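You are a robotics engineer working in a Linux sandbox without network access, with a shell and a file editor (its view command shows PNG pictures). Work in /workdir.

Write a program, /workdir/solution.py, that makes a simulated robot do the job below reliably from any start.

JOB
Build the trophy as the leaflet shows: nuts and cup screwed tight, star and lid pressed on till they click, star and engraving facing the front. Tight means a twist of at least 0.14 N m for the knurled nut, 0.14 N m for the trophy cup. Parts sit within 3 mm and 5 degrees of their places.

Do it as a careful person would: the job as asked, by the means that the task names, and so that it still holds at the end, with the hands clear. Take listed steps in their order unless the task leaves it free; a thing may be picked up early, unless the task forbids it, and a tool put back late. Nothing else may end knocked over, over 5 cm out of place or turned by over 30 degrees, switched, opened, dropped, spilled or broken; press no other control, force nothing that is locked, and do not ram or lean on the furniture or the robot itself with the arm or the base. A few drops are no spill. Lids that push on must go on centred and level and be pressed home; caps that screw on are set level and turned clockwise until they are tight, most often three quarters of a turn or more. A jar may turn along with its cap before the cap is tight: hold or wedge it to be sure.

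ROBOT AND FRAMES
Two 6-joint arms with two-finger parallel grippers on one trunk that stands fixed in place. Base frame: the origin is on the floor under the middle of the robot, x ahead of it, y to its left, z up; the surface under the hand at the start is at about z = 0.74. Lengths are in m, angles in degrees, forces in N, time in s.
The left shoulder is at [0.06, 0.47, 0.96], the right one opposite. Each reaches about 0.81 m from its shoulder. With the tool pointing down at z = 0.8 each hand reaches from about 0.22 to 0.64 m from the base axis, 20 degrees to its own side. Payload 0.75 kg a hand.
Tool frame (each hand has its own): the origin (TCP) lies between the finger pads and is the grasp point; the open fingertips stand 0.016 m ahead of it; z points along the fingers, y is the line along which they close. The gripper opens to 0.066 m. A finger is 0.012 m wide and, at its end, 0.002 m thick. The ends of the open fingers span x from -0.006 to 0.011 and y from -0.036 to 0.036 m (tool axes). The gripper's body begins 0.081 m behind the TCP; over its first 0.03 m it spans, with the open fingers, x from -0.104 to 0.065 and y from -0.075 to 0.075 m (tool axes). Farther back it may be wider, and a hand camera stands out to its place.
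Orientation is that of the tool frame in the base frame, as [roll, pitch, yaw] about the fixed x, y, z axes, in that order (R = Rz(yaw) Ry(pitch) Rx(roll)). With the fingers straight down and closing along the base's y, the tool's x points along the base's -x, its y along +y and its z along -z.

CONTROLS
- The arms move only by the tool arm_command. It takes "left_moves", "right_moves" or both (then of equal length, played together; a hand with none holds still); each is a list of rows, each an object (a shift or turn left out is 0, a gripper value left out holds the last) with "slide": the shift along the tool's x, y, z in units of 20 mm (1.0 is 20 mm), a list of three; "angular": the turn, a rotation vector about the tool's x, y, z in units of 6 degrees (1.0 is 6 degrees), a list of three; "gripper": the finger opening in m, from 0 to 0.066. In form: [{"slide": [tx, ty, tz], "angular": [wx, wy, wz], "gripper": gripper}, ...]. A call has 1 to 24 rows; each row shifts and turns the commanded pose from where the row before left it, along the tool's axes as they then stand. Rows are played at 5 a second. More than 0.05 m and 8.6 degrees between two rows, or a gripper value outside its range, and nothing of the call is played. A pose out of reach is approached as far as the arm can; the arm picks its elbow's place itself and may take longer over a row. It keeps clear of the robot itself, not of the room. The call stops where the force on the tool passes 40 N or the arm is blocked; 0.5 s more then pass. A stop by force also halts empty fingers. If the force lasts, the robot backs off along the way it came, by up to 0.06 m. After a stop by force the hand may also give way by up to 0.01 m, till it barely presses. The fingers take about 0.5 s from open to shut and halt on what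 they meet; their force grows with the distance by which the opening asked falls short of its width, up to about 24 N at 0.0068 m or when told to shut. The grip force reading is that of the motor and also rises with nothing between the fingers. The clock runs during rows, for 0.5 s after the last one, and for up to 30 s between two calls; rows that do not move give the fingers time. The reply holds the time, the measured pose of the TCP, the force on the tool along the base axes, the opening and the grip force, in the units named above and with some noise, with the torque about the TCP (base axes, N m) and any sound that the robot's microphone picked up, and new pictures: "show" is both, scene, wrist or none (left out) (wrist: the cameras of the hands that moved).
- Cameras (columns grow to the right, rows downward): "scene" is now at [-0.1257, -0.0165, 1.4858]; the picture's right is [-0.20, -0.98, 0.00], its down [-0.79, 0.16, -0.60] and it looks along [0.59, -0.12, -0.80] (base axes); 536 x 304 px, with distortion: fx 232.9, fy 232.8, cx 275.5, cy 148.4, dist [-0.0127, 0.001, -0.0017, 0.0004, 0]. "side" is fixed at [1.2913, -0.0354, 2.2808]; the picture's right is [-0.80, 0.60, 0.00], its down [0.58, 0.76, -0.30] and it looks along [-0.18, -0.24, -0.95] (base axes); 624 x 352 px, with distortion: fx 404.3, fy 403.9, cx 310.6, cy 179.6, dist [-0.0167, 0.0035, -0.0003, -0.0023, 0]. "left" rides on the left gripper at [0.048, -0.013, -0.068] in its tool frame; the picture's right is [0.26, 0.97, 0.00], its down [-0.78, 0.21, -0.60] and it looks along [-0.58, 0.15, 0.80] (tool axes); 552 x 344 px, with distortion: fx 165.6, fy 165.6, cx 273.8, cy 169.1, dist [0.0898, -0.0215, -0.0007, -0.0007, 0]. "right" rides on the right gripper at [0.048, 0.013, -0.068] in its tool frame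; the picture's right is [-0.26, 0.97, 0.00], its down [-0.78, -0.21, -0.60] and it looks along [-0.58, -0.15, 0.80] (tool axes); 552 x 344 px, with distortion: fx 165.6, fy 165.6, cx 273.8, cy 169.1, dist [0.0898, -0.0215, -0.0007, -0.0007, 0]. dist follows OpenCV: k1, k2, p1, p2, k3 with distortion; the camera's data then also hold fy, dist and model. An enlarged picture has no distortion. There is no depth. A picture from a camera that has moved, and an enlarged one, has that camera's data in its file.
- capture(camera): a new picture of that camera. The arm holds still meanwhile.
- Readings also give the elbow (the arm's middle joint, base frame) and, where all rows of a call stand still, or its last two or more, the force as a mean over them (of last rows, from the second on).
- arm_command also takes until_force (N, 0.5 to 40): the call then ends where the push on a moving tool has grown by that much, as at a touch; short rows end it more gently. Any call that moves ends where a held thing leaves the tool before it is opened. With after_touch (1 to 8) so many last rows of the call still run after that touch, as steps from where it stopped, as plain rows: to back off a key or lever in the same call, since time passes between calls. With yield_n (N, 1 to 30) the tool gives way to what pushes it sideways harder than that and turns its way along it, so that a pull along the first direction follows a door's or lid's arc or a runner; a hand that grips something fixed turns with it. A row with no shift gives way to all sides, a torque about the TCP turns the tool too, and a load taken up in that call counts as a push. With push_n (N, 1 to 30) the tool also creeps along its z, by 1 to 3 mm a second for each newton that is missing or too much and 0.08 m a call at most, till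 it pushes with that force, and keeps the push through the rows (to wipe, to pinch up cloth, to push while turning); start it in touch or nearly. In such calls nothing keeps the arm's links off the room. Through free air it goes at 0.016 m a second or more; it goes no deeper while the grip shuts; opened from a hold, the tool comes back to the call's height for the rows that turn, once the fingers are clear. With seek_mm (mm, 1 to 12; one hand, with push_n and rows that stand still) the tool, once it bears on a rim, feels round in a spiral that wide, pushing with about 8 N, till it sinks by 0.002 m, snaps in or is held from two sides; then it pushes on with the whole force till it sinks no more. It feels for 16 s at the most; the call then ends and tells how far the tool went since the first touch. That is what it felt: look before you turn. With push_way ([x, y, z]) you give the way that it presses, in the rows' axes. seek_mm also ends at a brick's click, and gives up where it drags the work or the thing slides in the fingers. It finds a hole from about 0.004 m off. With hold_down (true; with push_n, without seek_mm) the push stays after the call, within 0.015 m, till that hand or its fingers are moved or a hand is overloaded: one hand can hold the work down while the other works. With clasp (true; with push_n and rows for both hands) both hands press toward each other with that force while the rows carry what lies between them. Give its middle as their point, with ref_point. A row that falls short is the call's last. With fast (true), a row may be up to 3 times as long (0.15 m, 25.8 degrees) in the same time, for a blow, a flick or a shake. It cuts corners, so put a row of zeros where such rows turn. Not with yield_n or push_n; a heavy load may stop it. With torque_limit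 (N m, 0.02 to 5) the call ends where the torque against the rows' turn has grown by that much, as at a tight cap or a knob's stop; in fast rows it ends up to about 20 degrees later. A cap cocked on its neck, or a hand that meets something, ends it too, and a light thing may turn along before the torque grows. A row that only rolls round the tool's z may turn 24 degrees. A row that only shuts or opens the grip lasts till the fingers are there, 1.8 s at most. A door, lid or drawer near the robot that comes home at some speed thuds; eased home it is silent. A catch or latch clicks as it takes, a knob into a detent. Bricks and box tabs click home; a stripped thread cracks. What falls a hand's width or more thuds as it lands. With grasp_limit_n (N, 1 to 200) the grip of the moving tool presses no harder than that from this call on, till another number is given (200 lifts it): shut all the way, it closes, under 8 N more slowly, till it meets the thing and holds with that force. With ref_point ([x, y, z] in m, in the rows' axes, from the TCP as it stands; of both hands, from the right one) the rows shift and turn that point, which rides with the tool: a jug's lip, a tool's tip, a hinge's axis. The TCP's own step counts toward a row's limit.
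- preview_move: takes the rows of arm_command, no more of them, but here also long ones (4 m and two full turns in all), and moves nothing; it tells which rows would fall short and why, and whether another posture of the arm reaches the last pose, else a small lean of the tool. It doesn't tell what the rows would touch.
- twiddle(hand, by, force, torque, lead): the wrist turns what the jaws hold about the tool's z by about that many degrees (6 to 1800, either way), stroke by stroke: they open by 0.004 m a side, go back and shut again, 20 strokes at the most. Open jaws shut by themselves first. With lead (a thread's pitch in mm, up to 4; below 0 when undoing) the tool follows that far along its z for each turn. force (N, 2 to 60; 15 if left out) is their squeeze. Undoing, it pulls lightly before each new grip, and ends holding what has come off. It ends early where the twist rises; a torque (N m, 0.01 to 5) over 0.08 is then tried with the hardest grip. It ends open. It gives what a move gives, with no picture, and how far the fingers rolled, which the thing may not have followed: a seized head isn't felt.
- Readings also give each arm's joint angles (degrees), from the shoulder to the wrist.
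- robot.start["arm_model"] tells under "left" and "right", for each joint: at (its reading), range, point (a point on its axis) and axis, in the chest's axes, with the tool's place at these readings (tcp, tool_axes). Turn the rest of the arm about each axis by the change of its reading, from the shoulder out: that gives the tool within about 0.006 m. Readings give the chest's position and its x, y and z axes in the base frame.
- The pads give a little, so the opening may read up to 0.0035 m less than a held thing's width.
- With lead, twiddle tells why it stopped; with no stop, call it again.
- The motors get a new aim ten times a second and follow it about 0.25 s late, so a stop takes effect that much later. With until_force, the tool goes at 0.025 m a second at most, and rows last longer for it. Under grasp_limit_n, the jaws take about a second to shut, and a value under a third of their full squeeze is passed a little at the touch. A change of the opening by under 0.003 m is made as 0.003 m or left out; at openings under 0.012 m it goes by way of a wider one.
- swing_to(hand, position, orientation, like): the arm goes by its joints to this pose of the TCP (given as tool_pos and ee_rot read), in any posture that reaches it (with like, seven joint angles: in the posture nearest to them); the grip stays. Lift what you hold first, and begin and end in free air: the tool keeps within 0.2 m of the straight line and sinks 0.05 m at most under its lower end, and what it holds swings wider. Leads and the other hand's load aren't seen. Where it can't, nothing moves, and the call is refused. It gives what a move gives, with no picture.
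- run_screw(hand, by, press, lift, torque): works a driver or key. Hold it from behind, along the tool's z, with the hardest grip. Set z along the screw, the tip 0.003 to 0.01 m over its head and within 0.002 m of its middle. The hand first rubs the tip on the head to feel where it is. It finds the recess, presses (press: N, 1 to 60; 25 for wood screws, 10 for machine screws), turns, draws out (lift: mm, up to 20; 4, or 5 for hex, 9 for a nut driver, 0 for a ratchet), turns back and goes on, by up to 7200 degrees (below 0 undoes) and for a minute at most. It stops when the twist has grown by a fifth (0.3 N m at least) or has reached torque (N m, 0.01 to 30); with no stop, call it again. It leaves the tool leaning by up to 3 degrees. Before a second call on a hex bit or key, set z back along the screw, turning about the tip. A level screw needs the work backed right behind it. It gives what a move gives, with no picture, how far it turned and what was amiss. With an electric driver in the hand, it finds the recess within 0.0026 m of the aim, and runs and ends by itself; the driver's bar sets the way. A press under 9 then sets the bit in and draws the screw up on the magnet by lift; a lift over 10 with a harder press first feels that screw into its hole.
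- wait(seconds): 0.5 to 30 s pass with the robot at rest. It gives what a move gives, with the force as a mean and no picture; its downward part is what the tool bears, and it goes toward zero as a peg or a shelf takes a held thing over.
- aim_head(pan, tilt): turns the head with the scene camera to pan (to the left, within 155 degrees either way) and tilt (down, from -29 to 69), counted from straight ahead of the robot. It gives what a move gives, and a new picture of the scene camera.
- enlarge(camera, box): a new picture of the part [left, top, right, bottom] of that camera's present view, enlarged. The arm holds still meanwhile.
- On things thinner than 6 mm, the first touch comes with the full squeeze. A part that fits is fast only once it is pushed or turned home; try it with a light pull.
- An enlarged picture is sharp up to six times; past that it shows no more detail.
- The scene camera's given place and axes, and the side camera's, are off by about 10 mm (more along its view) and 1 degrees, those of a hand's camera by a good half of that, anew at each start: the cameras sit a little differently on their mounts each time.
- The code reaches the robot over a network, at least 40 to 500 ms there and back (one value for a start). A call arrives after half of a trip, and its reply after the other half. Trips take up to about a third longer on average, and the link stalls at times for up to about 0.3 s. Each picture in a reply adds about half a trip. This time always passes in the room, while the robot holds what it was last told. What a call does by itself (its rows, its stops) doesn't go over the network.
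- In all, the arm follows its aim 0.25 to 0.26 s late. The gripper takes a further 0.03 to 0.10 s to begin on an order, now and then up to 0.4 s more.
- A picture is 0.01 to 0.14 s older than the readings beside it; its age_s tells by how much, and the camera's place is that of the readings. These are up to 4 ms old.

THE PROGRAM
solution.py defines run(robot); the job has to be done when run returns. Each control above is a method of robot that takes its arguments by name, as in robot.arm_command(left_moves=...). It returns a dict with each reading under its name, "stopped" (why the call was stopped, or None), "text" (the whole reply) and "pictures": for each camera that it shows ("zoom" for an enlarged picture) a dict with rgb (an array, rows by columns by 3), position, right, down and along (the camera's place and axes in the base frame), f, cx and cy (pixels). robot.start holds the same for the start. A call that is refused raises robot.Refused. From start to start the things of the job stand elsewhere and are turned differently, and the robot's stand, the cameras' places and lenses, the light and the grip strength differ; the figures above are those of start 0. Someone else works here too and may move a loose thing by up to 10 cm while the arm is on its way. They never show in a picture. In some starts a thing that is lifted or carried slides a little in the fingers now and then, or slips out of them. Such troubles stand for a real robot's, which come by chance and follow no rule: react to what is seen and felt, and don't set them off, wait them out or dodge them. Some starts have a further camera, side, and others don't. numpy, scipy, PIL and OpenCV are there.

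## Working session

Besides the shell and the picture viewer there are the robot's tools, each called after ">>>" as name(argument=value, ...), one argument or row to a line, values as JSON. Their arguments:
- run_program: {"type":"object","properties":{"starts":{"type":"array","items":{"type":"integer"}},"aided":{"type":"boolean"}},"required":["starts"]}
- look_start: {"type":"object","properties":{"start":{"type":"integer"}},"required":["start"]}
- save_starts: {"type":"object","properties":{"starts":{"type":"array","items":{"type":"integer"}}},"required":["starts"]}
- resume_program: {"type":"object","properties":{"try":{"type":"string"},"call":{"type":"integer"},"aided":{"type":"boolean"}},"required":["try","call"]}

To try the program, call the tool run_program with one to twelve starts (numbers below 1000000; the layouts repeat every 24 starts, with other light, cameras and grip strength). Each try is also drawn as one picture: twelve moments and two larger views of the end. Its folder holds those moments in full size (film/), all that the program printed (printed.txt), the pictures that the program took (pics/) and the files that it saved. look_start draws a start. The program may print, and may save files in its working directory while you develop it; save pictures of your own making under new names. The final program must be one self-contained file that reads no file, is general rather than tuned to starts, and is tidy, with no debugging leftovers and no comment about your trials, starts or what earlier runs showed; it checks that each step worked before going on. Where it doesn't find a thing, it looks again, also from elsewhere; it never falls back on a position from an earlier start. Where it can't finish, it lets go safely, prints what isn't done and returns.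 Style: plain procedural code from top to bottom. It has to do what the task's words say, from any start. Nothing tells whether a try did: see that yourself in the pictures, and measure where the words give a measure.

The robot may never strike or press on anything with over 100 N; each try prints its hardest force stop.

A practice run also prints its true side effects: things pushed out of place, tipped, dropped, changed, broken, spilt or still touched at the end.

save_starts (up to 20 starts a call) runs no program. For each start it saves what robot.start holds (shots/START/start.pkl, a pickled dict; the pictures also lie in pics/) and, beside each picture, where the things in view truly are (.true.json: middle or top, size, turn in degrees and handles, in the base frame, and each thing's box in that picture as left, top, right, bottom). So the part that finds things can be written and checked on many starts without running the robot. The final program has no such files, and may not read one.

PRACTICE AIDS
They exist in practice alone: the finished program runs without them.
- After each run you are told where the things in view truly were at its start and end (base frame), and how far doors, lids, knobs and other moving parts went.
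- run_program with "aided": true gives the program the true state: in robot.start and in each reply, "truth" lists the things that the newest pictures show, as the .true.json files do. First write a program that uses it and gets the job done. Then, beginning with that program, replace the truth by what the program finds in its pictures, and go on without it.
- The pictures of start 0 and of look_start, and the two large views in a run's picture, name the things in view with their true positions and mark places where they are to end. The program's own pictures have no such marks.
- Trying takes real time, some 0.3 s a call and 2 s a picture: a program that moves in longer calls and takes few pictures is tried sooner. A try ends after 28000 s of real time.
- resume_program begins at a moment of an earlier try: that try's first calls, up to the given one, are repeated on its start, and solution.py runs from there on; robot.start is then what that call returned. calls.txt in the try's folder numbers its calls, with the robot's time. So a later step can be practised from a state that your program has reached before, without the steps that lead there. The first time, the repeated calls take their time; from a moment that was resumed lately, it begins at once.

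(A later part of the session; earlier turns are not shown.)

```bash
cd /workdir; cat src/j_hands.py
```

```text
# ---------------------------------------------------------------- handling

def travel(job, arm, end, opening=None):
    """Takes the arm to these joint angles by a clear way, setting the opening as it goes."""
    corners = route(job, arm, end, max(arm['width'], opening or 0))
    if corners is None:
        return False
    arm['trim'] = arm['trim'] / 2
    return follow(job, arm, eased(arm['q'], joint_steps(arm, corners, 0.036)) + [end], opening)


def park(job, arm):
    if not arm['parked']:
        rest = pose([0.28, 0.52 * SIDE[arm['hand']], 1.05], np.diag([-1, 1, -1]))
        arm['parked'] = travel(job, arm, solve_joints(arm, rest)[0])
    return arm['parked']


def go_to(job, arm, tool, opening=None):
    """Parks the other arm and takes this one to the pose."""
    q = joints_for(arm, tool)
    return (joint_room(q) > -3 * DEG and all(park(job, other) for other in job['arms'] if other is not arm)
            and travel(job, arm, q, opening))


def check_place(job, arm, part):
    """Measures the loose part from close by, or else looks round for it; tells whether it was where it should be."""
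    if locate(job, look(job, arm, [corners_of(part, 0.045)]), part):
        return True
    part['state'] = 'lost'
    take_in(job, hand_view(job, arm, corners_of(part, 0.1)), [part])
    if part['state'] == 'lost':
        job['blanks'].append((SOLIDS[part['name']], part['T']))
    return False


def approach(job, arm, part, grip, opening):
    """Comes to the part and measures it; tells whether the hand stands ready to go in."""
    for _ in range(3):
        if not (go_to(job, arm, backed(part['T'] @ grip), opening) and check_place(job, arm, part)
                and has_room(job, arm, part['T'] @ grip, opening, part)):
            return False
        if np.linalg.norm(difference(backed(part['T'] @ grip), tool_now(arm)) * np.r_[1, 1, 1, 0.1, 0.1, 0.1]) < 0.008:
            break
    return True


def go_in(job, arm, tool):
    """Takes the open fingers from the backed pose round the part."""
    glide(job, arm, backed(tool, 12 * MM))
    settle(job, arm, backed(tool, 12 * MM), PAD, tolerance(1.2, 1.5, 1.5), 3)
    glide(job, arm, tool, 4 * MM, False)
    settle(job, arm, tool, PAD, tolerance(1.3, 1.3, 2), 3, False)


def take_hold(job, move):
    """Goes in from the backed pose and shuts the fingers on the part; backs out again if they miss it."""
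    arm, part, tool = move['arm'], move['part'], move['part']['T'] @ move['grip']
    go_in(job, arm, tool)
    off = inverse(tool_now(arm) @ pose(PAD)) @ tool @ pose(PAD)
    part['width'] = set_grip(job, arm, 0)
    least, most = (8 * MM, 30 * MM) if move['rough'] else (max(move['width'] - 6 * MM, MM), move['width'] + 2 * MM)
    if not least < part['width'] < most:
        set_grip(job, arm, move['opening'])
        glide(job, arm, backed(tool))
        return False
    squared = pose(PAD + off[:3, 3] * [1, 0, 1], turn(rotvec(off[:3, :3]) * [0, 1, 0])) @ pose(-PAD)
    part['in hand'], part['state'], arm['held'] = squared @ inverse(move['grip']), 'held', part
    return True


def pick(job, move):
    """Takes the part and lifts it; tells whether it is in the hand, where it then counts as turned the way it goes."""
    arm, part = move['arm'], move['part']
    if not approach(job, arm, part, move['grip'], move['opening']):
        return False
    if not take_hold(job, move):
        part['state'] = 'lost'
        return False
    part['in hand'] = part['in hand'] @ inverse(move['turn'])
    part['T'], move['grip'] = part['T'] @ inverse(move['turn']), move['turn'] @ move['grip']
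    move['origin'] = part['T']
    glide(job, arm, shifted(tool_now(arm), LIFT * UP))
    return still_held(job, arm)


def still_held(job, arm):
    part = arm['held']
    if part and arm['width'] < min(part['width'] / 2, 5 * MM):
        arm['held'], part['state'], part['T'] = None, 'lost', tool_now(arm) @ part['in hand']
    return arm['held'] is not None


def let_go(job, arm, T, state):
    """Opens the fingers and draws the hand back from the part, which now rests at pose T."""
    part, tool = arm['held'], tool_now(arm)
    part['T'], part['state'], arm['held'] = T, state, None
    follow(job, arm, [arm['q']], free=False)
    set_grip(job, arm, wider(part['width'] + 2 * MM))
    glide(job, arm, backed(tool))


def carry(job, arm, T):
    """Carries the held part to pose T; tells whether it got there and is still in the hand."""
    arrived = go_to(job, arm, T @ inverse(arm['held']['in hand']))
    return still_held(job, arm) and arrived


def height_over(arm, seat):
    """How far the held part is above its seat, which is a pose of the tool."""
    return -miss_at(arm, seat, arm['held']['spot'])[2]


def bear_down(job, arm, seat, force, offset=np.zeros(3)):
    """Pushes the held part straight down, at the height where it is, and steers it over the seat."""
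    tool = shifted(seat, offset + height_over(arm, seat) * UP)
    steer(job, arm, tool, arm['held']['spot'], tolerance(0.7, 1.5, 1.3), False, np.r_[-force * UP, 0, 0, 0])
    return height_over(arm, seat)


def lower(job, arm, seat):
    """Lowers the held part to its seat, centres it just above and lets it bear lightly; gives the height left."""
    spot = arm['held']['spot']
    if height_over(arm, seat) > 8 * MM:
        glide(job, arm, shifted(seat, 4 * MM * UP), 5 * MM, False)
    settle(job, arm, shifted(seat, 2.5 * MM * UP), spot, tolerance(0.9, 2, 1.3), 4, False)
    steer(job, arm, seat, spot, tolerance(0.6, 1, 1.3), False)
    return bear_down(job, arm, seat, 2) if height_over(arm, seat) > 0.7 * MM else height_over(arm, seat)


def seat_for(arm, T):
    """The pose of the tool that puts the held part at pose T; the part's lowest point is the spot to steer."""
    part = arm['held']
    corners = apply(T, SOLIDS[part['name']]['corners'])
    lowest = corners[corners[:, 2] < corners[:, 2].min() + 0.5 * MM].mean(0)
    part['spot'] = apply(part['in hand'] @ inverse(T), lowest)
    return T @ inverse(part['in hand'])


def set_down(job, arm, T):
    """Sets the held part down at pose T and looks how it has come to rest; tells whether it was set down."""
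    part = arm['held']
    if not has_room(job, arm, T @ inverse(part['in hand']), arm['width']) or not carry(job, arm, shifted(T, LIFT * UP)):
        return False
    part['T'] = tool_now(arm) @ part['in hand']
    measure_held(job, arm, look(job, arm, [np.vstack([corners_of(part, 0.01), corners_of(dict(part, T=T), 0.03)])]))
    swivel = difference(tool_now(arm) @ part['in hand'], T) * [0, 0, 0, 0, 0, part['name'] not in SUPPORTS]
    T = nudged(T, swivel, apply(T, SOLIDS[part['name']]['middle']))
    lower(job, arm, seat_for(arm, T))
    let_go(job, arm, T, 'loose')
    check_place(job, arm, part)
    return True


def haul(job, arm, tool):
    """Drags the gripped thing over the mat in short pulls, each as hard as the last one turned out to need."""
    start = tool_now(arm)
    way = (tool - start)[:3, 3]
    force, pulls = 10 * unit(way), int(np.linalg.norm(way) / 0.02) + 1
    for share in np.arange(1, pulls + 5).clip(0, pulls) / pulls:
        glide(job, arm, between(start, tool, share), 4 * MM, False, force=force)
        miss = miss_at(arm, between(start, tool, share), PAD)[:3] * [1, 1, 0]
        force = force + (0.4 * miss / MM).clip(-3, 3)
        if share == 1 and miss @ unit(way) < 2 * MM or np.linalg.norm(force) > 22:
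            break


def aim_at(job, arm, goal):
    """Looks at the held part over its place; gives the pose of the tool in which the part would sit there."""
    part, support = arm['held'], goal['support']
    part['T'] = tool_now(arm) @ part['in hand']
    close = np.vstack([corners_of(part, 6 * MM), goal_pose(goal)[:3, 3] + (goal['entry'] - 0.015) * UP])
    views = look(job, arm, [np.vstack([close, corners_of(job['base'], 0.03)]), close])
    if not measure_held(job, arm, views[1:]):
        return None
    if support is not job['base']:
        solid, others = SOLIDS[support['name']], bodies_of(job, support) + held_body(arm)
        reach, tries = (0.7 * MM, 0) if views[0]['sure'] and support['name'] == 'deck' else (2 * MM, 600)
        fit = fit_solid(views, solid, support['T'], spread([reach, reach, 0.5 * reach], 0.3 * DEG), others, tries)
        if fit['share'] < 0.5:
            return None
        support['T'] = fit['T']
    return seat_for(arm, goal_pose(goal))


def enter(job, arm, seat, entry):
    """Lowers the part from just over the mouth, a little aside each time that it lands on the rim, till it is in."""
    spot = arm['held']['spot']
    for k in range(6):
        aside = 0.9 * MM * k ** 0.5 * np.array([np.cos(2.4 * k), np.sin(2.4 * k), 0])
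        if k:
            steer(job, arm, shifted(seat, aside + (entry + 3 * MM) * UP), spot, tolerance(0.6, 1.5, 1.3), False)
        settle(job, arm, shifted(seat, aside + (entry + 3 * MM) * UP), spot, tolerance(0.8, 1.5, 1.2), 4)
        for depth, force in ((1 * MM, 0), (4 * MM, 0), (4.5 * MM, 1.5), (4.5 * MM, 3)):
            steer(job, arm, shifted(seat, aside + (entry - depth) * UP), spot, tolerance(0.6, 1.2, 1.3), False,
                  np.r_[-force * UP, 0, 0, 0])
            if height_over(arm, seat) < entry - 2.6 * MM:
                return True
            if force and height_over(arm, seat) > entry - 0.7 * MM:
                break
    return False


def press(job, arm, seat):
    """Pushes harder and harder till the part clicks home."""
    for force in (8, 16, 21, 26, 30, 34):
        height = bear_down(job, arm, seat, force)
        aside = np.linalg.norm(miss_at(arm, seat, arm['held']['spot'])[:2])
        if job['latched'] or arm['stop'] or abs(arm['wrench'][2]) > 33 or aside > 4 * MM or height < -5 * MM:
            break
    if job['latched'] and not arm['stop']:
        bear_down(job, arm, seat, min(force + 3, 31))


def thread_on(job, arm, goal):
    """Brings the held part over its place and lowers it till it has entered; gives the tool's pose at the seat."""
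    over = (goal['entry'] + 12 * MM) * UP
    if not carry(job, arm, shifted(goal_pose(goal), over)):
        return None
    for attempt in range(8):
        seat = aim_at(job, arm, goal)
        if not still_held(job, arm):
            return None
        if seat is None:
            follow_trophy(job, 1.2 * MM)
            seat = seat_for(arm, goal_pose(goal))
        elif not has_room(job, arm, seat, arm['width']):
            return None
        elif np.linalg.norm(miss_at(arm, seat, arm['held']['spot']) * np.r_[1, 1, 0, 0.08, 0.08, 0.08]) < 6 * MM:
            if enter(job, arm, seat, goal['entry']):
                return seat
        if not still_held(job, arm):
            return None
        glide(job, arm, shifted(seat, over + attempt % 3 * 2 * MM * UP), 5 * MM)
    return None


def arc(arm, tool, axis, angle, pace):
    """Joint angles that take the tool clockwise round the upright axis through the point, gently at both ends."""
    speeds = np.r_[0.6, np.ones(int(angle / pace)), 0.6]
    angles = angle * np.r_[0, np.cumsum(speeds)] / speeds.sum()
    return [joints_for(arm, nudged(tool, np.r_[0, 0, 0, -turned * UP], axis)) for turned in angles]


def pushes(arm, path, point, force):
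    """The joints' torques with which the point pushes down along the path."""
    return np.array([joint_slopes(arm, q, point).T @ np.r_[-force * UP, 0, 0, 0] for q in path])


def twist(job, arm, axis, angle, force, pace=7 * DEG, **options):
    """Turns the gripped part clockwise while pushing it down; tells whether the turn went to its end."""
    path = arc(arm, tool_now(arm), axis, angle, pace)[1:]
    return follow(job, arm, path, None, False, pushes(arm, path, axis, force), **options)


def swing_back(job, stroke, T, rows, angle):
    """After these rows, which end so far round the part at pose T, opens the fingers and swings briskly back."""
    arm = stroke['arm']
    path = arc(arm, T @ stroke['grip'], T[:3, 3], angle, 21 * DEG)[::-1]
    aims, wanted, ways = aims_along(arm, path[0], eased(path[0], path[1:])[:-1])
    rows = rows + [{'gripper': min(stroke['width'] + 10 * MM, OPEN)}] + rows_to(arm, aims, 3)
    if play(job, arm, rows, fast=True):
        learn_lags(arm, wanted, ways)
    else:
        set_grip(job, arm, wider(stroke['width']))
        glide(job, arm, T @ stroke['grip'])


def quick_stroke(job, stroke, T):
    """From open fingers round the part at pose T: grips it lightly, turns it clockwise, opens and swings back."""
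    arm, axis = stroke['arm'], T[:3, 3]
    path = arc(arm, T @ stroke['grip'], axis, stroke['angle'], stroke['pace'])[1:]
    aims = aims_along(arm, arm['q'], path, pushes(arm, path, axis, stroke['push']))[0]
    swing_back(job, stroke, T, [{'gripper': stroke['light']}] + rows_to(arm, aims, 3), stroke['angle'])


def firm_stroke(job, stroke, T):
    """A slow stroke that ends where the twist reaches its limit; tells whether it did.

    The stop lets the hand spring back, so a last short twist follows it."""
    arm, tool, axis = stroke['arm'], T @ stroke['grip'], T[:3, 3]
    settle(job, arm, tool, PAD, tolerance(1.1, 1.5, 2), 2)
    set_grip(job, arm, stroke['firm'])
    twist(job, arm, axis, stroke['angle'], 2, torque_limit=stroke['limit'])
    resisted = 'torque' in arm['stop']
    if resisted:
        twist(job, arm, axis, stroke['after'], 2, 3 * DEG)
    swing_back(job, stroke, T, [], max(difference(tool, tool_now(arm))[5], 0))
    return resisted
```

```bash
cd /workdir; cat src/k_job.py
```

```text
# ---------------------------------------------------------------- the job
# The leaflet's steps: part, what it goes on, its places there (mm), how far above them it enters (mm), its finish.

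STEPS = [('star', 'base', [(14, 0, 30)], 8, 'press'),
         ('foot', 'base', [(14, -56, 30), (14, 56, 30)], 107.5, 'rest'),
         ('tall column', 'base', [(14, -56, 42), (14, 56, 42)], 95.5, 'rest'),
         ('plate', 'base', [(-40.5, 0, 30)], 8, 'rest'),
         ('deck', 'base', [(14, 0, 112)], 25.5, 'rest'),
         ('nut', 'base', [(14, -56, 126), (14, 56, 126)], 11.5, 'screw'),
         ('riser', 'deck', [(0, 0, 14)], 64, 'rest'),
         ('short column', 'deck', [(0, 0, 28)], 50, 'rest'),
         ('collar', 'deck', [(0, 0, 60)], 18, 'rest'),
         ('cup', 'deck', [(0, 0, 68)], 10.8, 'screw'),
         ('lid', 'cup', [(0, 0, 60.3)], 7.2, 'press')]


def new_job(robot):
    names = ['base'] + [name for name, _, places, _, _ in STEPS for _ in places]
    parts = [{'name': name, 'state': 'lost', 'T': None} for name in names]
    goals = [{'name': name, 'support': parts[names.index(support)], 'offset': pose(np.array(place) * MM),
              'entry': entry * MM, 'finish': finish, 'move': None, 'looks': 0, 'done': False}
             for name, support, places, entry, finish in STEPS for place in places]
    return {'robot': robot, 'arms': [new_arm(robot.start, hand) for hand in SIDE], 'parts': parts, 'base': parts[0],
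            'goals': goals, 'fixtures': [], 'blanks': [], 'latched': False}


def parts_that_are(job, state, name=None):
    return [part for part in job['parts'] if part['state'] == state and name in (None, part['name'])]


def survey(job):
    """Looks over the table with the head camera and notes where the loose parts are."""
    for arm in job['arms']:
        park(job, arm)
    view = survey_view(job)
    if view is None:
        return
    if job['base']['state'] == 'lost':
        leaflet = find_leaflet(view)
        job['fixtures'] = [(leaflet, np.eye(4))] if leaflet else []
    if job['base']['state'] == 'placed':
        follow_trophy(job, 1.2 * MM)
    take_in(job, view, parts_that_are(job, 'loose') + parts_that_are(job, 'lost'))


def leaning(position, heading, lean):
    return pose(position, spin(2, heading * DEG) @ spin(1, -lean * DEG) @ np.diag([-1, 1, -1]))


def search(job, name):
    """Looks for a lost part with the head and then with the hands' cameras, over the mat and round the trophy."""
    survey(job)
    job['blanks'] = []
    for arm, (x, y, heading) in product(job['arms'], ((-0.30, 0.10, -10), (-0.16, 0.16, -60), (-0.22, 0.30, 10))):
        side = SIDE[arm['hand']]
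        if not parts_that_are(job, 'loose', name) and go_to(job, arm, leaning([x, side * y, 0.2], side * heading, 10), OPEN):
            ahead = apply(tool_now(arm), list(product((-0.3, 0.05), (-0.15, 0.15), [0.2])))
            take_in(job, hand_view(job, arm, ahead), parts_that_are(job, 'lost', name))


def calibrate(job, arm):
    """Measures the hand camera's mount and the errors of the arm's readings; gives the views of the base."""
    base, side, views = job['base'], SIDE[arm['hand']], []
    for x, y, z, heading, lean in ((-0.14, 0.15, 0.21, -35, 15), (-0.09, 0.17, 0.17, -70, 30), (-0.17, 0.10, 0.16, -10, 25)):
        if go_to(job, arm, leaning(base['T'][:3, 3] + [x, side * y, z], side * heading, lean)):
            if 'measured' not in arm and measure_mount(job, arm):
                arm['measured'] = True
            set_grip(job, arm, OPEN)
            if not views:
                look(job, arm, [corners_of(base, 0.15)],
                     [(SOLIDS[part['name']], part['T']) for part in parts_that_are(job, 'loose')])
            views += [view for view in look(job, arm, [corners_of(base, 0.06)], []) if view['sure']]
    return views if 'measured' in arm else []


def prepare(job):
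    """Finds the parts, calibrates both arms and measures the base; tells whether all that worked."""
    base = job['base']
    survey(job)
    if base['state'] == 'lost':
        return False
    base['T'] = upright(shifted(base['T'], -base['T'][2, 3] * UP))
    from_head, views = base_from_head(job), [calibrate(job, arm) for arm in job['arms']]
    if not all(views):
        return False
    fit = fit_solid(views[0] + views[1], SOLIDS['base'], base['T'], on_the_level(2 * MM, DEG), bodies_of(job, base), 500)
    if fit['share'] < 0.5:
        return False
    job['home'], base['T'], base['state'] = upright(fit['T']), upright(fit['T']), 'placed'
    if from_head is not None:
        for key in ('T', 'correction'):
            job['head'][key] = base['T'] @ inverse(upright(from_head)) @ job['head'][key]
    job['fixtures'] += [(SUPPORTS[part['name']], nearest_rest(part['name'], part['T']))
                        for part in parts_that_are(job, 'loose') if part['name'] in SUPPORTS]
    return True


def screw(job, goal):
    """Turns the part down its thread till two strokes running meet the limit of the twist; tells whether they did."""
    part = goal['move']['part']
    stroke = plan_stroke(job, part)
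    if stroke is None or not go_to(job, stroke['arm'], backed(part['T'] @ stroke['grip']), wider(stroke['width'])):
        return False
    arm, resisted = stroke['arm'], 0
    heights = [height_on_place(job, hand_view(job, arm, corners_of(part, 0.02)), goal, part)]
    if heights[-1] is None:
        return False
    go_in(job, arm, part['T'] @ stroke['grip'])
    while heights[-1] is not None and resisted < 2 and len(heights) < 30:
        stalled = len(heights) > 2 and heights[-3] - heights[-1] < 0.15 * MM
        if heights[-1] > stroke['near'] and not stalled and not resisted:
            for _ in range(int(np.clip((heights[-1] - stroke['near']) / PITCH * 2 * np.pi / stroke['angle'], 1, 6))):
                quick_stroke(job, stroke, part['T'])
            follow_trophy(job, 1.2 * MM)
        else:
            resisted = resisted + 1 if firm_stroke(job, stroke, part['T']) else 0
        heights.append(height_on_place(job, snapshot(job, arm, corners_of(part, 0.02)), goal, part))
    glide(job, arm, backed(tool_now(arm)), opening=wider(stroke['width']))
    return resisted == 2 and heights[-1] is not None and heights[-1] < 2.2 * MM


def send_home(job, goal, seat):
    """Takes the held part, which has entered, the rest of its way or into its thread, lets it go and looks at it."""
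    arm, felt = goal['move']['arm'], False
    if goal['finish'] == 'screw':
        for force in (3, 4):
            bear_down(job, arm, seat, force)
        twist(job, arm, goal_pose(goal)[:3, 3], 50 * DEG, 3)
    elif goal['finish'] == 'press':
        measured = aim_at(job, arm, goal)
        seat = seat if measured is None else measured
        press(job, arm, seat)
    else:
        felt = lower(job, arm, seat) < 2 * MM
    let_go(job, arm, shifted(goal_pose(goal), max(height_over(arm, seat), 0) * UP), 'placed')
    judge(job, goal, felt)


def judge(job, goal, felt):
    """Decides from what was felt, heard and seen whether the part is home, has to be worked on, or is gone."""
    part, latched = goal['move']['part'], goal['finish'] == 'press' and job['latched']
    height = height_on_place(job, hand_view(job, goal['move']['arm'], corners_of(part, 0.02)), goal, part)
    askew = abs(difference(part['T'], goal_pose(goal))[5]) if part['name'] == 'star' else 0
    goal['looks'] += 1
    if height is None and not felt and not latched:
        part['state'], goal['move'] = 'lost', None
    elif goal['finish'] == 'rest':
        goal['done'] = height is None or height < (4.5 if felt else 3) * MM
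    elif goal['finish'] == 'press':
        goal['done'] = latched and (askew < 2.5 * DEG or goal['looks'] > 4)
    if goal['done']:
        part['T'] = seated(goal, part)


def finish(job, goal):
    """Works on a part that is on its place but not yet home."""
    move = goal['move']
    arm, part = move['arm'], move['part']
    follow_trophy(job, 1.2 * MM)
    if goal['finish'] == 'screw' and screw(job, goal):
        goal['done'], part['T'] = True, seated(goal, part)
    elif go_to(job, arm, backed(part['T'] @ move['grip']), move['opening']):
        judge(job, goal, False)
        if goal['move'] and not goal['done'] and goal['finish'] != 'screw' and take_hold(job, move):
            send_home(job, goal, seat_for(arm, seated(goal, part) if goal['finish'] == 'rest' else goal_pose(goal)))


def put_back(job, move):
    """Sets the held part down where it was taken from, or else on a free spot."""
    arm, part, origin = move['arm'], move['part'], move['origin']
    spots = sorted(relay_poses(dict(part, T=origin), skins(job)), key=lambda spot: spot[1])
    places = [origin] + [T @ alike for T, _ in spots for alike in symmetries(part['name'])[::3]]
    for T in places + [shifted(origin, height * MM * UP) for height in (4, 8, 16)]:
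        if not arm['held'] or set_down(job, arm, T):
            break


def install(job, move):
    """Takes the held part to its place; tells whether it is there."""
    arm, part, goal = move['arm'], move['part'], move['goal']
    job['latched'] = False
    follow_trophy(job, 1.2 * MM)
    seat = thread_on(job, arm, goal)
    if seat is not None:
        goal['move'] = move
        send_home(job, goal, seat)
    elif not arm['held'] and np.linalg.norm((part['T'] - goal_pose(goal))[:2, 3]) < 0.02:
        goal['move'], part['T'], part['state'] = move, goal_pose(goal), 'placed'
        set_grip(job, arm, move['opening'])
        judge(job, goal, False)
    return goal['move'] is not None


def carry_out(job, move):
    """Picks a part and takes it to its place or to a free spot; tells whether it did, and else surveys the table."""
    arm, tool = move['arm'], move['part']['T'] @ move['grip']
    if pick(job, move):
        tool = move['rest'] @ move['grip']
        if install(job, move) if move['goal'] else set_down(job, arm, move['rest']):
            return True
    if arm['held']:
        put_back(job, move)
    arm['failures'].append(tool)
    survey(job)
    return False


def set_aside(job, part):
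    for _ in range(3):
        move = plan_aside(job, part) if part['state'] == 'loose' else None
        if move is None or carry_out(job, move):
            break


def drag_base(job, T):
    """Drags the bare base over the mat by its peg till it stands at pose T."""
    base = job['base']
    for _ in range(3):
        move = plan_drag(job, T) if np.linalg.norm((T - base['T'])[:2, 3]) > 4 * MM else None
        if move is None or not go_to(job, move['arm'], backed(base['T'] @ move['grip']), move['opening']):
            break
        arm = move['arm']
        look(job, arm, [corners_of(base, 0.03)])
        if take_hold(job, move):
            start = tool_now(arm)
            haul(job, arm, shifted(start, (T - base['T'])[:3, 3] * [1, 1, 0]))
            let_go(job, arm, shifted(base['T'], (tool_now(arm) - start)[:3, 3] * [1, 1, 0]), 'placed')
        park(job, arm)
        follow_trophy(job, 0)


def clear_way(job, part):
    """Makes sure that the part can be taken at its turn; tells whether anything had to be moved for that."""
    plan = plan_clearing(job, part) if part['state'] == 'loose' else None
    if plan is None:
        return False
    others, shift = plan
    for other in others:
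        set_aside(job, other)
    if np.any(shift):
        drag_base(job, shifted(job['home'], np.r_[shift, 0]))
        set_aside(job, part)
        drag_base(job, job['home'])
    elif hardship(foreseen(job, part['name']), part) > HARD:
        set_aside(job, part)
    return True


def get_unstuck(job, part, attempt):
    """With no way to bring the part home: looks at it again, and then makes room round it or round the trophy."""
    if attempt == 1:
        part['state'] = 'lost'
        search(job, part['name'])
    elif not clear_way(job, part):
        near = neighbours(job, job['base'] if np.isfinite(hardship(job, part)) else part)
        for other in [other for other in near if other is not part][:2]:
            set_aside(job, other)


def build(job, name):
    """Brings the parts of this name home; tells whether they all are."""
    goals, dead_ends = [goal for goal in job['goals'] if goal['name'] == name], 0
    for _ in range(10 + 5 * len(goals)):
        waiting = [goal for goal in goals if not goal['done']]
        begun, parts = [goal for goal in waiting if goal['move']], parts_that_are(job, 'loose', name)
        if not waiting or dead_ends > 4 or any(arm['held'] for arm in job['arms']):
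            break
        move = plan_move(job, parts, waiting) if parts and not begun else None
        if move:
            carry_out(job, move)
        elif begun:
            finish(job, begun[0])
        elif not parts:
            search(job, name)
        else:
            dead_ends += 1
            get_unstuck(job, parts[0], dead_ends)
    return all(goal['done'] for goal in goals)


def run(robot):
    job = new_job(robot)
    for arm in job['arms']:
        reset_aim(job, arm)
    if any(prepare(job) for _ in range(3)):
        for _ in range(3):
            failures = [len(arm['failures']) for arm in job['arms']]
            for part in job['parts']:
                clear_way(job, part)
            if [len(arm['failures']) for arm in job['arms']] == failures:
                break
        for name, *_ in STEPS:
            if not build(job, name):
                break
    for arm in job['arms']:
        park(job, arm)
    missing = [goal['name'] for goal in job['goals'] if not goal['done']]
    print('Not done: ' + ', '.join(missing) if missing else 'The trophy is built.')
```

```bash
cd /workdir; cat src/f_arm.py src/g_motion.py
```

```text
# ---------------------------------------------------------------- the arm's geometry
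# Joints are counted so that both arms are alike: swing, shoulder, elbow, forearm roll, wrist, tool roll.

def arm_geometry(start, hand):
    model = start['arm_model'][hand]
    points, used = np.array(model['point']), [0, 1, 3, 4, 5, 6]
    signs = np.array([-1, 1, 1, -1, 1, -1]) if hand == 'left' else np.ones(6)
    upper = points[3] - points[1]
    return {'hand': hand, 'shoulder': points[1] + np.array(start['chest position']), 'signs': signs,
            'upper': np.linalg.norm(upper), 'fore': np.linalg.norm(points[5] - points[3]),
            'tool': np.linalg.norm(np.array(model['tcp']) - points[5]),
            'crook': np.arcsin(upper[:2] @ unit(points[5, :2] - points[1, :2]) / np.linalg.norm(upper))
            - model['at'][1] * DEG,
            'limits': np.sort(np.array(model['range'])[used] * signs[:, None] * DEG, axis=1)}


def forward(arm, q):
    """The tool's pose at these joint angles, and a point on each joint's axis with the axis."""
    swung = spin(2, q[0])
    elbow = arm['shoulder'] + swung @ spin(1, q[1] + arm['crook']) @ UP * arm['upper']
    forearm = swung @ spin(1, q[1] + q[2]) @ spin(2, q[3])
    wrist = elbow + forearm[:, 2] * arm['fore']
    R = forearm @ spin(1, q[4]) @ spin(2, q[5])
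    points = np.array([arm['shoulder'], arm['shoulder'], elbow, wrist, wrist, wrist])
    axes = np.array([UP, swung[:, 1], swung[:, 1], forearm[:, 2], forearm[:, 1], R[:, 2]])
    return pose(wrist + R[:, 2] * arm['tool'], R), points, axes


def solve_joints(arm, tools, flipped=False):
    """Joint angles for tool poses, elbow up, and by how much each wrist lies inside the arm's full stretch."""
    R = tools[..., :3, :3]
    wrist = tools[..., :3, 3] - R[..., :, 2] * arm['tool'] - arm['shoulder']
    swing, out = np.arctan2(wrist[..., 1], wrist[..., 0]), np.hypot(wrist[..., 0], wrist[..., 1])
    a, b, c = arm['upper'], arm['fore'], np.linalg.norm(wrist, axis=-1)
    bend = np.arccos(np.clip((c * c - a * a - b * b) / (2 * a * b), -1, 1))
    upper = np.arctan2(out, wrist[..., 2]) - np.arctan2(b * np.sin(bend), a + b * np.cos(bend))
    rest = np.swapaxes(spin(2, swing) @ spin(1, upper + bend), -1, -2) @ R
    way = -1 if flipped else 1
    joints = [swing, upper - arm['crook'], bend + arm['crook'], np.arctan2(way * rest[..., 1, 2], way * rest[..., 0, 2]),
              way * np.arccos(rest[..., 2, 2].clip(-1, 1)), np.arctan2(way * rest[..., 2, 1], -way * rest[..., 2, 0])]
    return np.stack(joints, -1), a + b - c


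def read_tool(reading, hand):
    angles = np.array(reading[hand + '_ee_rot'], float)
    return pose(reading[hand + '_tool_pos'], Rotation.from_euler('xyz', angles, degrees=True).as_matrix())


def new_arm(start, hand):
    """An arm with its readings, its aim, its friction, and the errors of its readings as far as they are known."""
    arm, tool, camera = arm_geometry(start, hand), read_tool(start, hand), make_view(start['pictures'][hand])
    q = solve_joints(arm, tool)[0]
    arm.update(q=q, aim=q, width=start[hand + '_grip_width'], held=None, parked=False, stop='', failures=[],
               command=tool, trim=np.zeros((2, 6)), drift=np.zeros(3),
               lens={key: camera[key] for key in ('f', 'centre', 'size')},
               given_mount=inverse(tool) @ camera['T'], mount=inverse(tool) @ camera['T'],
               offsets=np.zeros(6), tip=np.eye(4), stand=pose([-0.68, 0, TABLE_Z - TABLE_HEIGHT]),
               doubt=np.diag(np.r_[np.array([0.6, 0.8, 1, 2, 2, 2.5, 0.3, 0.3, 1.0, 0.6, 0.6, 0.6]) * DEG,
                                   np.array([10, 10, 3, 1.5, 1.5, 1.5]) * MM] ** 2))
    return arm


def tool_at(arm, q):
    """Where the tool truly is when the joints read q."""
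    return arm['stand'] @ forward(arm, q + arm['offsets'])[0] @ arm['tip']


def tool_now(arm):
    return tool_at(arm, arm['q'])


def joints_for(arm, tools):
    return solve_joints(arm, inverse(arm['stand']) @ tools @ inverse(arm['tip']))[0] - arm['offsets']


def joint_slopes(arm, q, point):
    """How the point, which rides with the tool, shifts and turns with each joint."""
    _, points, axes = forward(arm, q + arm['offsets'])
    axes = axes @ arm['stand'][:3, :3].T
    return np.vstack([np.cross(axes, point - apply(arm['stand'], points)).T, axes.T])


def error_slopes(arm):
    """How the tool moves with the errors: joint offsets, turns of the stand and of the tip, shifts of both."""
    tool, none = tool_now(arm), np.zeros((3, 3))
    lever = np.cross(np.eye(3), tool[:3, 3] - apply(arm['stand'], arm['shoulder'])).T
    return np.hstack([joint_slopes(arm, arm['q'], tool[:3, 3]),
                      np.block([[lever, none, np.eye(3), tool[:3, :3]], [np.eye(3), tool[:3, :3], none, none]])])


def learn_errors(arm, tool, covariance):
    """Takes in a measured pose of the tool, whose covariance includes what was known before (a Kalman step)."""
    slopes = error_slopes(arm)
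    expected = slopes @ arm['doubt'] @ slopes.T
    gain = arm['doubt'] @ slopes.T @ np.linalg.inv(expected)
    news = np.linalg.inv(covariance) - np.linalg.inv(expected)
    news = np.linalg.solve(np.eye(6) + news @ spread(0.3 * MM, 0.08 * DEG), news)
    arm['doubt'] = arm['doubt'] + gain @ (np.linalg.inv(np.linalg.inv(expected) + news) - expected) @ gain.T
    for _ in range(3):
        step = gain @ difference(tool, tool_now(arm))
        arm['offsets'] = arm['offsets'] + step[:6]
        arm['stand'] = nudged(arm['stand'], np.r_[step[12:15], step[6:9]], apply(arm['stand'], arm['shoulder']))
        arm['tip'] = arm['tip'] @ pose(step[15:], turn(step[9:12]))


# ---------------------------------------------------------------- moving
# Each joint trails its aim: it sags under the arm's weight, and friction holds it back whichever way it goes.
# The aims run ahead by that much. Moves that touch nothing trim the estimate, and tell the drift: by how much the
# commanded position has to lie beside the one that the aims stand for.

SAG = np.array([0.30, 0.18, 0.12, 0.70, 0.45, 2.0]) * DEG
GIVE = np.array([0.29, 0.29, 0.19, 0.80, 0.45, 2.0]) * DEG
FRICTION = np.array([0.12, 0.42, 0.35, 0.12, 0.22, 0.10]) * DEG
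TRIM_SPREAD = np.array([0.15, 0.50, 0.30, 0.50, 0.40, 0.60]) * DEG
LEAST_STEP = np.array([0.03, 0.05, 0.06, 0.10, 0.08, 0.15]) * DEG


def lags(arm, q):
    """The aim less the angle for each joint, as it moves backward (first row) and forward (second row)."""
    tool, points, axes = forward(arm, q)
    middles = np.array([points[1:3].mean(0), points[2:4].mean(0), points[3] + 0.075 * tool[:3, 2]])
    weights = np.array([7.8, 7.4, 8.3]) * (np.arange(6)[:, None] <= [1, 2, 5])
    load = np.einsum('jm,jmk,jk->j', weights, np.cross(UP, middles - points[:, None]), axes)
    band = FRICTION + np.eye(6)[1] * 0.09 * DEG * abs(load[1])
    return np.array([-band, band]) - SAG * load + arm['trim']


def joint_steps(arm, corners, pace, swing=7 * DEG):
    """Joint angles along a line through the corners, so close that the tool moves by the pace at the most."""
    path = []
    for a, b in zip(corners, corners[1:]):
        tools = [forward(arm, a + (b - a) * share)[0] for share in np.linspace(0, 1, 9)]
        moves = np.array([difference(after, before) for before, after in zip(tools, tools[1:])])
        count = 8 * max(np.linalg.norm(moves[:, :3], axis=1).max() / pace,
                        np.linalg.norm(moves[:, 3:], axis=1).max() / swing, np.abs(b - a).max() / (16 * swing))
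        path += [a + (b - a) * share for share in np.linspace(0, 1, int(count) + 2)[1:]]
    return path


def listen(job, reply):
    """Notes whether a push fit was last heard to click home or to pop loose."""
    for sound in re.findall('snap|click|pop', str(reply.get('heard'))):
        job['latched'] = sound != 'pop'
    return reply


def take_reading(job, arm, reply):
    hand = arm['hand']
    arm['q'], arm['width'] = solve_joints(arm, read_tool(reply, hand))[0], reply[hand + '_grip_width']
    arm['wrench'] = np.r_[reply[hand + '_ft_force'], reply[hand + '_ft_torque']]
    listen(job, reply)


def reset_aim(job, arm):
    """Gives the motors a known aim, at which the arm stays where it is."""
    arm['aim'] = arm['q'] + lags(arm, arm['q']).mean(0)
    tool, like = shifted(forward(arm, arm['aim'])[0], arm['drift']), np.insert(arm['aim'] * arm['signs'], 2, 0) / DEG
    angles = Rotation.from_matrix(tool[:3, :3]).as_euler('xyz', degrees=True)
    try:
        take_reading(job, arm, job['robot'].swing_to(hand=arm['hand'], position=tool[:3, 3].tolist(),
                                                     orientation=angles.tolist(), like=like.tolist()))
        arm['command'] = tool
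    except job['robot'].Refused:
        arm['aim'], arm['command'] = arm['q'], forward(arm, arm['q'])[0]


def rows_to(arm, aims, speed=1.0):
    """The rows that take the joints' aims through these; a speed over 1 needs a fast call."""
    aims = joint_steps(arm, [arm['aim']] + aims, 0.045 * speed, 8.3 * DEG * speed)
    tools = [arm['command']] + [shifted(forward(arm, aim)[0], arm['drift']) for aim in aims]
    steps = [inverse(before) @ after for before, after in zip(tools, tools[1:])]
    arm['aim'], arm['command'], arm['parked'] = aims[-1], tools[-1], False
    return [{'slide': (step[:3, 3] / 0.02).tolist(), 'angular': (rotvec(step[:3, :3]) / (6 * DEG)).tolist()}
            for step in steps]


def play(job, arm, rows, **options):
    """Sends the rows; tells whether they were played to their end."""
    for first in range(0, len(rows), 24):
        try:
            reply = job['robot'].arm_command(**{arm['hand'] + '_moves': rows[first:first + 24]}, **options)
            take_reading(job, arm, reply)
            arm['stop'] = reply['stopped'] or ('out of reach' if 'out of reach' in reply['text'] else '')
        except job['robot'].Refused as refusal:
            arm['stop'] = 'refused: %s' % refusal
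        if arm['stop']:
            reset_aim(job, arm)
            return False
    return True


def set_grip(job, arm, opening):
    play(job, arm, [{'gripper': float(opening)}])
    return arm['width']


def aims_along(arm, start, path, push=np.zeros(6)):
    """The aims with which the joints go through the path and push with these torques; their last angles and ways."""
    wanted, ways, aim, aims = start, np.zeros(6), arm['aim'], []
    for q, torques in zip(path, np.broadcast_to(push, (len(path), 6))):
        moving = np.abs(q - wanted) > LEAST_STEP
        wanted, ways = np.where(moving, q, wanted), np.where(moving, np.sign(q - wanted), ways)
        back, ahead = lags(arm, wanted)
        inset = np.minimum((ahead - back) / 2, 0.4 * DEG)
        leads = np.where(ways == 0, np.sign(torques), ways)
        aim = np.select([leads < 0, leads > 0], [wanted + back, wanted + ahead],
                        np.clip(aim, wanted + back + inset, wanted + ahead - inset))
        aims.append(aim + GIVE * torques)
    return aims, wanted, ways


def learn_lags(arm, wanted, ways):
    shares = np.array([np.select([ways == way, ways == -way], [0.6, 0.3]) for way in (-1, 1)])
    trim = arm['trim'] + shares * (wanted - arm['q'])
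    slopes = np.linalg.pinv(joint_slopes(arm, arm['q'], tool_now(arm)[:3, 3]))[:, :3]
    weighed = slopes.T / TRIM_SPREAD ** 2
    step = np.linalg.solve(weighed @ slopes + np.eye(3) / MM ** 2, weighed @ trim.mean(0)) / 2
    step = (arm['drift'] + step.clip(-1.5 * MM, 1.5 * MM)).clip(-6 * MM, 6 * MM) - arm['drift']
    arm['drift'], arm['aim'] = arm['drift'] + step, arm['aim'] - slopes @ step
    arm['trim'] = (trim - slopes @ step).clip(-0.7 * DEG, 0.7 * DEG)


def follow(job, arm, path, opening=None, free=True, push=np.zeros(6), **options):
    """Takes the joints through the path, setting the opening as it begins; free says that nothing is touched."""
    aims, wanted, ways = aims_along(arm, arm['q'], path, push)
    rows = rows_to(arm, aims)
    if opening is not None:
        rows[0]['gripper'] = float(opening)
    played = play(job, arm, rows, **options)
    if played and free:
        learn_lags(arm, wanted, ways)
    return played


def eased(start, path):
    """The path with its last step slowed down and a moment of rest after it."""
    last = ([start] + path)[-2]
    return path[:-1] + [last + (path[-1] - last) * share for share in (0.65, 0.9, 1, 1)]


def glide(job, arm, tool, pace=8 * MM, free=True, opening=None, force=np.zeros(3)):
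    """Moves the tool along a straight line, ready to pull with this force."""
    start = tool_now(arm)
    count = int(np.linalg.norm(difference(tool, start) * np.r_[1, 1, 1, 0.15, 0.15, 0.15]) / pace) + 1
    path = [joints_for(arm, between(start, tool, share)) for share in np.linspace(0, 1, count + 1)[1:]]
    push = joint_slopes(arm, arm['q'], apply(start, PAD))[:3].T @ force
    return follow(job, arm, eased(arm['q'], path), opening, free, push)


def miss_at(arm, tool, spot):
    """What is still missing to the tool's pose, as a shift of the spot (given in the tool's frame) and a turn."""
    return difference(tool @ pose(spot), tool_now(arm) @ pose(spot))


def steer(job, arm, tool, spot, tolerances, free=True, push=np.zeros(6)):
    """One short step toward the pose. Shoulder and elbow, which stick, are left at rest if the others can do it."""
    slopes = joint_slopes(arm, arm['q'], apply(tool_now(arm), spot))
    scaled, miss, options = slopes / tolerances[:, None], miss_at(arm, tool, spot) / tolerances, []
    for shoulder, elbow in product((0, 1), (0, 1)):
        used = scaled * [1, shoulder, elbow, 1, 1, 1]
        step = np.linalg.solve(used.T @ used + np.eye(6) / (6 * DEG) ** 2, used.T @ miss)
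        options.append((np.sum((used @ step - miss) ** 2) + 0.6 * shoulder + elbow, step))
    q = arm['q'] + min(options, key=lambda option: option[0])[1]
    return follow(job, arm, [q, q], None, free, slopes.T @ push)


def tolerance(level, height, angle):
    return np.array([level * MM, level * MM, height * MM, angle * DEG, angle * DEG, angle * DEG])


def settle(job, arm, tool, spot, tolerances, tries=6, free=True):
    """Steers the tool to the pose by its readings; tells whether the spot and the turn came within the tolerances."""
    for _ in range(tries):
        if np.all(np.abs(miss_at(arm, tool, spot)) < tolerances):
            return True
        if np.abs(miss_at(arm, tool, spot)[:3]).max() > 0.03 or not steer(job, arm, tool, spot, tolerances, free):
            return False
    return np.all(np.abs(miss_at(arm, tool, spot)) < tolerances)
```

```bash
cd /workdir; cat src/i_look.py
```

```text
# ---------------------------------------------------------------- looking

def bodies_of(job, without=None):
    """All that stands on the table, as (solid, pose) pairs."""
    parts = [part for part in job['parts'] if part is not without and part['state'] in ('loose', 'placed')]
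    return job['fixtures'] + [(SOLIDS[part['name']], part['T']) for part in parts]


def trophy_frame(job):
    """The trophy's straight-edged parts, which serve as landmarks."""
    return [(SOLIDS[part['name']], part['T']) for part in job['parts']
            if part['state'] == 'placed' and part['name'] in ('base', 'deck')]


def corners_of(part, margin=0.0):
    corners = apply(part['T'], SOLIDS[part['name']]['corners'])
    return np.vstack([corners + margin * way for way in np.vstack([np.eye(3)[:2], -np.eye(3)[:2]])])


def enlarged(job, camera, lens, points, widest):
    """An enlarged picture of the camera that shows the points, as far as they lie in the widest share of its view."""
    pixels = project(lens, points).clip(0, lens['size'])
    share = np.clip(1.1 * (np.ptp(pixels, axis=0) / lens['size']).max(), 0.2, widest)
    half = share * lens['size'] / 2
    middle = ((pixels.min(0) + pixels.max(0)) / 2).clip(half, lens['size'] - half)
    box = [int(value) for value in np.r_[middle - half, middle + half]]
    return listen(job, job['robot'].enlarge(camera=camera, box=box))['pictures']['zoom']


def snapshot(job, arm, points, widest=0.9):
    """A view from the hand, placed by the arm's readings."""
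    view = make_view(enlarged(job, arm['hand'], dict(arm['lens'], T=tool_now(arm) @ arm['mount']), points, widest))
    arm['q'] = solve_joints(arm, view['T'] @ inverse(arm['given_mount']))[0]
    return dict(view, T=tool_now(arm) @ arm['mount'], screens=fingers_at(tool_now(arm), arm['width']))


def held_body(arm):
    return [(SOLIDS[arm['held']['name']], tool_now(arm) @ arm['held']['in hand'])] if arm['held'] else []


def look(job, arm, framings, steady=None):
    """Takes a view for each framing and finds where the hand truly is; gives the views, placed accordingly."""
    views = [snapshot(job, arm, points) for points in framings]
    tool, slopes, bodies = tool_now(arm), error_slopes(arm), bodies_of(job)
    steady = trophy_frame(job) if steady is None else steady
    screened = [dict(view, screens=view['screens'] + held_body(arm)) for view in views]
    for drift in (1, 6):
        doubt = arm['doubt'] + drift ** 2 * np.diag(np.repeat([0, 0, 0, 0.12 * DEG, 0, 0.4 * MM], 3) ** 2)
        expected = slopes @ doubt @ slopes.T
        tries = int(np.clip(np.trace(expected[:3, :3]) / MM ** 2 * 20, 100, 3500))
        fit = register(screened, bodies, steady, expected, tool[:3, 3], tries)
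        if fit['share'] > 0.42 and fit['count'] > 12 and fit['surprise'] < 40:
            arm['doubt'] = doubt
            learn_errors(arm, fit['correction'] @ tool, fit['covariance'])
            return [dict(corrected(view, fit['correction']), sure=True) for view in views]
    return [dict(view, sure=False) for view in views]


def hand_view(job, arm, points):
    return look(job, arm, [points])[0]


def slide_trophy(job, T):
    """Notes that the base, with all that is on it, has slid over the mat to pose T."""
    slide, pivot = difference(T, job['base']['T']) * [1, 1, 0, 0, 0, 1], job['base']['T'][:3, 3]
    for part in job['parts']:
        if part['state'] == 'placed':
            part['T'] = nudged(part['T'], slide, pivot)


def head_view(job, points):
    """An enlarged view from the head, with the arms in it."""
    view = corrected(make_view(enlarged(job, 'scene', job['head'], points, 0.6)), job['head']['correction'])
    for arm in job['arms']:
        view['screens'] += fingers_at(tool_now(arm), arm['width']) + held_body(arm)
        view['screens'] += [(HAND_BODY[arm['hand']], tool_now(arm)), (FOREARM, forearms(arm, arm['q'][None])[0])]
    return view


def base_from_head(job):
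    """The base's pose as the head sees it, near its last place or farther off; None if it isn't seen."""
    base = job['base']
    for reach, tries, share in ((2 * MM, 400, 0.6), (12 * MM, 2500, 0.66), (45 * MM, 8000, 0.7)):
        view = head_view(job, corners_of(base, 0.02 + 2.5 * reach))
        fit = fit_solid([view], SOLIDS['base'], base['T'], on_the_level(reach, reach / 0.2), bodies_of(job, base), tries)
        if fit['count'] < 90 or fit['share'] > share:
            return fit['T'] if fit['count'] >= 90 else None
    return None


def follow_trophy(job, least):
    """Checks with the head that the trophy hasn't slid by more than so much, and else notes where it is now."""
    T, corners = base_from_head(job), SOLIDS['base']['corners']
    if T is not None and np.abs(apply(T, corners) - apply(job['base']['T'], corners)).max() > least:
        slide_trophy(job, T)


def measure_mount(job, arm):
    """Finds where the hand camera truly sits from its views of the fingertips at two openings."""
    views = []
    for opening in (OPEN, 0.028):
        set_grip(job, arm, opening)
        tips = np.array(list(product((-0.03, 0.03), (-opening / 2 - 0.025, opening / 2 + 0.025), (-0.005, 0.025))))
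        view = snapshot(job, arm, apply(tool_now(arm), tips), 0.6)
        views.append(dict(view, T=arm['mount'], opening=arm['width']))

    def rows_of(view, T):
        rows = finger_rows(view['opening'], apply(inverse(T), view['T'][:3, 3]))
        return rows[inside(view, project(view, apply(T, rows[:, :3])))]

    fit = search_pose(views, rows_of, np.eye(4), spread([6 * MM, 4 * MM, 7 * MM], 0.45 * DEG), arm['mount'][:3, 3], 4000, 8)
    if fit['share'] > 0.7:
        arm['mount'] = inverse(fit['T']) @ arm['mount']
    return fit['share'] > 0.7


def nearest_rest(name, T):
    """The pose nearest to T in which the part lies flat on the table, the mat, its support or the base."""
    solid = SOLIDS[name]
    ups = [(spin(1, tilt * DEG) @ spin(2, (roll + half) * DEG))[2] for half in (0, 180)
           for tilt, roll in USUAL_RESTS.get(name, [(0, 0)]) + RARE_RESTS.get(name, []) + [(180, 0)]]
    if name in ROUND:
        ups = [np.r_[np.hypot(*up[:2]) * unit(T[2, :2]), up[2]] for up in ups]
    up = max(ups, key=lambda up: up @ T[2, :3])
    T = nudged(T, np.r_[0, 0, 0, rotvec(least_turn(T[:3, :3] @ up, UP))], apply(T, solid['middle']))
    lowest = apply(T, solid['corners'])[:, 2].min() + (0.03 * np.ptp(solid['corners'][:, 1]) / 2 if abs(up[2]) < 0.9 else 0)
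    levels = np.array([TABLE_Z, 0, BASE_TOP] + [DECK_REST] * (name == 'deck'))
    return shifted(T, (levels[np.abs(levels - lowest).argmin()] - lowest) * UP)


def locate(job, views, part, reach=3 * MM):
    """Measures a part near the place where it is thought to rest; tells whether it is there."""
    solid, T, others = SOLIDS[part['name']], part['T'], bodies_of(job, part)
    sway = (0.8 if abs(T[2, 2]) > 0.997 else 4) * DEG
    swivel = (10 if part['name'] == 'star' else 4) * DEG
    fit = fit_solid(views, solid, T, spread([reach, reach, 0.4 * reach], [sway, sway, swivel]), others, 900)
    if fit['share'] < 0.5 or fit['count'] < 40:
        return False
    part['T'], flat = fit['T'], nearest_rest(part['name'], fit['T'])
    if np.all(np.abs(difference(flat, fit['T'])[2:]) < [3 * MM, 6 * DEG, 6 * DEG, np.pi]):
        tight = spread([2 * MM, 2 * MM, 0.3 * MM], [0.2 * DEG, 0.2 * DEG, 3 * DEG])
        second = fit_solid(views, solid, flat, tight, others, guess=fit['T'])
        part['T'] = second['T'] if second['share'] > 0.85 * fit['share'] else fit['T']
    return True


def slip_spread(arm, reach):
    """How the held part may have slid: the fingers keep it centred and square to their closing line, but the star's
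    round foot may roll between them."""
    part, tool = arm['held'], tool_now(arm)
    T, lever = tool @ part['in hand'], np.eye(6)
    lever[:3, 3:] = np.cross(np.eye(3), apply(T, SOLIDS[part['name']]['middle']) - apply(tool, PAD)).T
    axes, roll = lever @ np.kron(np.eye(2), tool[:3, :3]), np.r_[0, 0, 0, T[:3, 2]] * 5 * DEG * (part['name'] == 'star')
    slips = spread(np.array([1, 0.4, 1]) * reach, np.array([0.6, 1.6, 0.6]) * reach / MM * DEG)
    return axes @ slips @ axes.T + np.outer(roll, roll)


def measure_held(job, arm, views):
    """Measures how the part sits between the fingers; tells whether it is seen there."""
    part, tool, others = arm['held'], tool_now(arm), bodies_of(job)
    solid, T = SOLIDS[part['name']], tool @ part['in hand']
    fits = [fit_solid(views, solid, T, slip_spread(arm, reach * MM), others, tries) for reach, tries in ((1, 400), (4.5, 2000))]
    fit = fits[int(fits[1]['share'] > 1.12 * fits[0]['share'] and fits[1]['count'] > 0.7 * fits[0]['count'])]
    if fit['share'] < 0.5 or fit['count'] < 30:
        return False
    slid = np.linalg.norm(apply(fit['T'], solid['corners']) - apply(T, solid['corners']), axis=1).max()
    second = fit_solid(views, solid, T, slip_spread(arm, max(0.7 * MM, 0.4 * slid)), others, guess=fit['T'])
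    part['in hand'] = inverse(tool) @ (second['T'] if second['share'] > 0.85 * fit['share'] else fit['T'])
    return True


def seated(goal, part):
    """The part's pose, lowered to its seat."""
    return shifted(part['T'], (goal_pose(goal) - part['T'])[2, 3] * UP)


def height_on_place(job, view, goal, part):
    """Measures the part on its place, in the hand's view or else with the head; gives its height over the seat."""
    solid, others = SOLIDS[part['name']], bodies_of(job, part)
    guesses = [part['T']] + [seated(goal, part)] * int((part['T'] - goal_pose(goal))[2, 3] > 3 * MM)
    doubt = spread([1.5 * MM, 1.5 * MM, 2.5 * MM], np.array([0.7, 0.7, 5 if part['name'] == 'star' else 0.7]) * DEG)
    for from_hand in (True, False):
        views = [view if from_hand else head_view(job, corners_of(part, 0.02))]
        fit = max((fit_solid(views, solid, T, doubt, others, 500) for T in guesses), key=lambda fit: fit['share'])
        if fit['share'] > 0.55 and fit['count'] > 40:
            part['T'] = upright(fit['T'])
            return (part['T'] - goal_pose(goal))[2, 3]
    return None


def take_in(job, view, parts):
    """Looks for these parts in the view and notes where they are, unless that is where they were known to be."""
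    known = [body for body in bodies_of(job) if all(body[1] is not part['T'] for part in parts)] + job['blanks']
    for found in find_parts(view, [part['name'] for part in parts], known):
        middle = SOLIDS[found['name']]['middle']
        gaps = [np.inf if part['name'] != found['name'] else 0.05 if part['state'] == 'lost'
                else np.linalg.norm(apply(part['T'], middle) - apply(found['T'], middle)) for part in parts]
        part = parts[int(np.argmin(gaps))]
        part['T'], part['state'] = found['T'] if min(gaps) > 7 * MM else part['T'], 'loose'
        parts = [other for other in parts if other is not part]


def survey_picture(job, lens):
    tiles = [enlarged(job, 'scene', lens, np.array([[x, y - 0.25, 0], [x, y + 0.25, 0]]), lens['f'] / 1000)
             for x in (-0.285, -0.055) for y in (-0.33, 0, 0.33)]
    return make_view(stitched(tiles))


def survey_view(job):
    """The work area as the head sees it, in one enlarged view placed by the mat's grid; None without a mat."""
    if 'head' in job:
        return corrected(survey_picture(job, job['head']), job['head']['correction'])
    for tilt in (48, 40, 56):
        whole = make_view(job['robot'].aim_head(pan=0, tilt=tilt)['pictures']['scene'])
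        mat = find_mat(whole)
        if mat is not None:
            whole = corrected(whole, inverse(mat))
            view = corrected(survey_picture(job, whole), inverse(mat))
            fit = register([view], [], [], spread([6 * MM, 6 * MM, 12 * MM], DEG), np.array([-0.15, 0, 0]), 3000)
            if fit['share'] > 0.4:
                seen = corrected(view, fit['correction'])
                job['head'] = {'T': fit['correction'] @ whole['T'], 'correction': fit['correction'] @ inverse(mat),
                               'f': whole['f'], 'centre': whole['centre'], 'size': whole['size']}
                for arm in job['arms']:
                    arm['stand'] = shifted(inverse(mat), (seen['T'] - view['T'])[:3, 3] * [1, 1, 0])
                return seen
    return None
```

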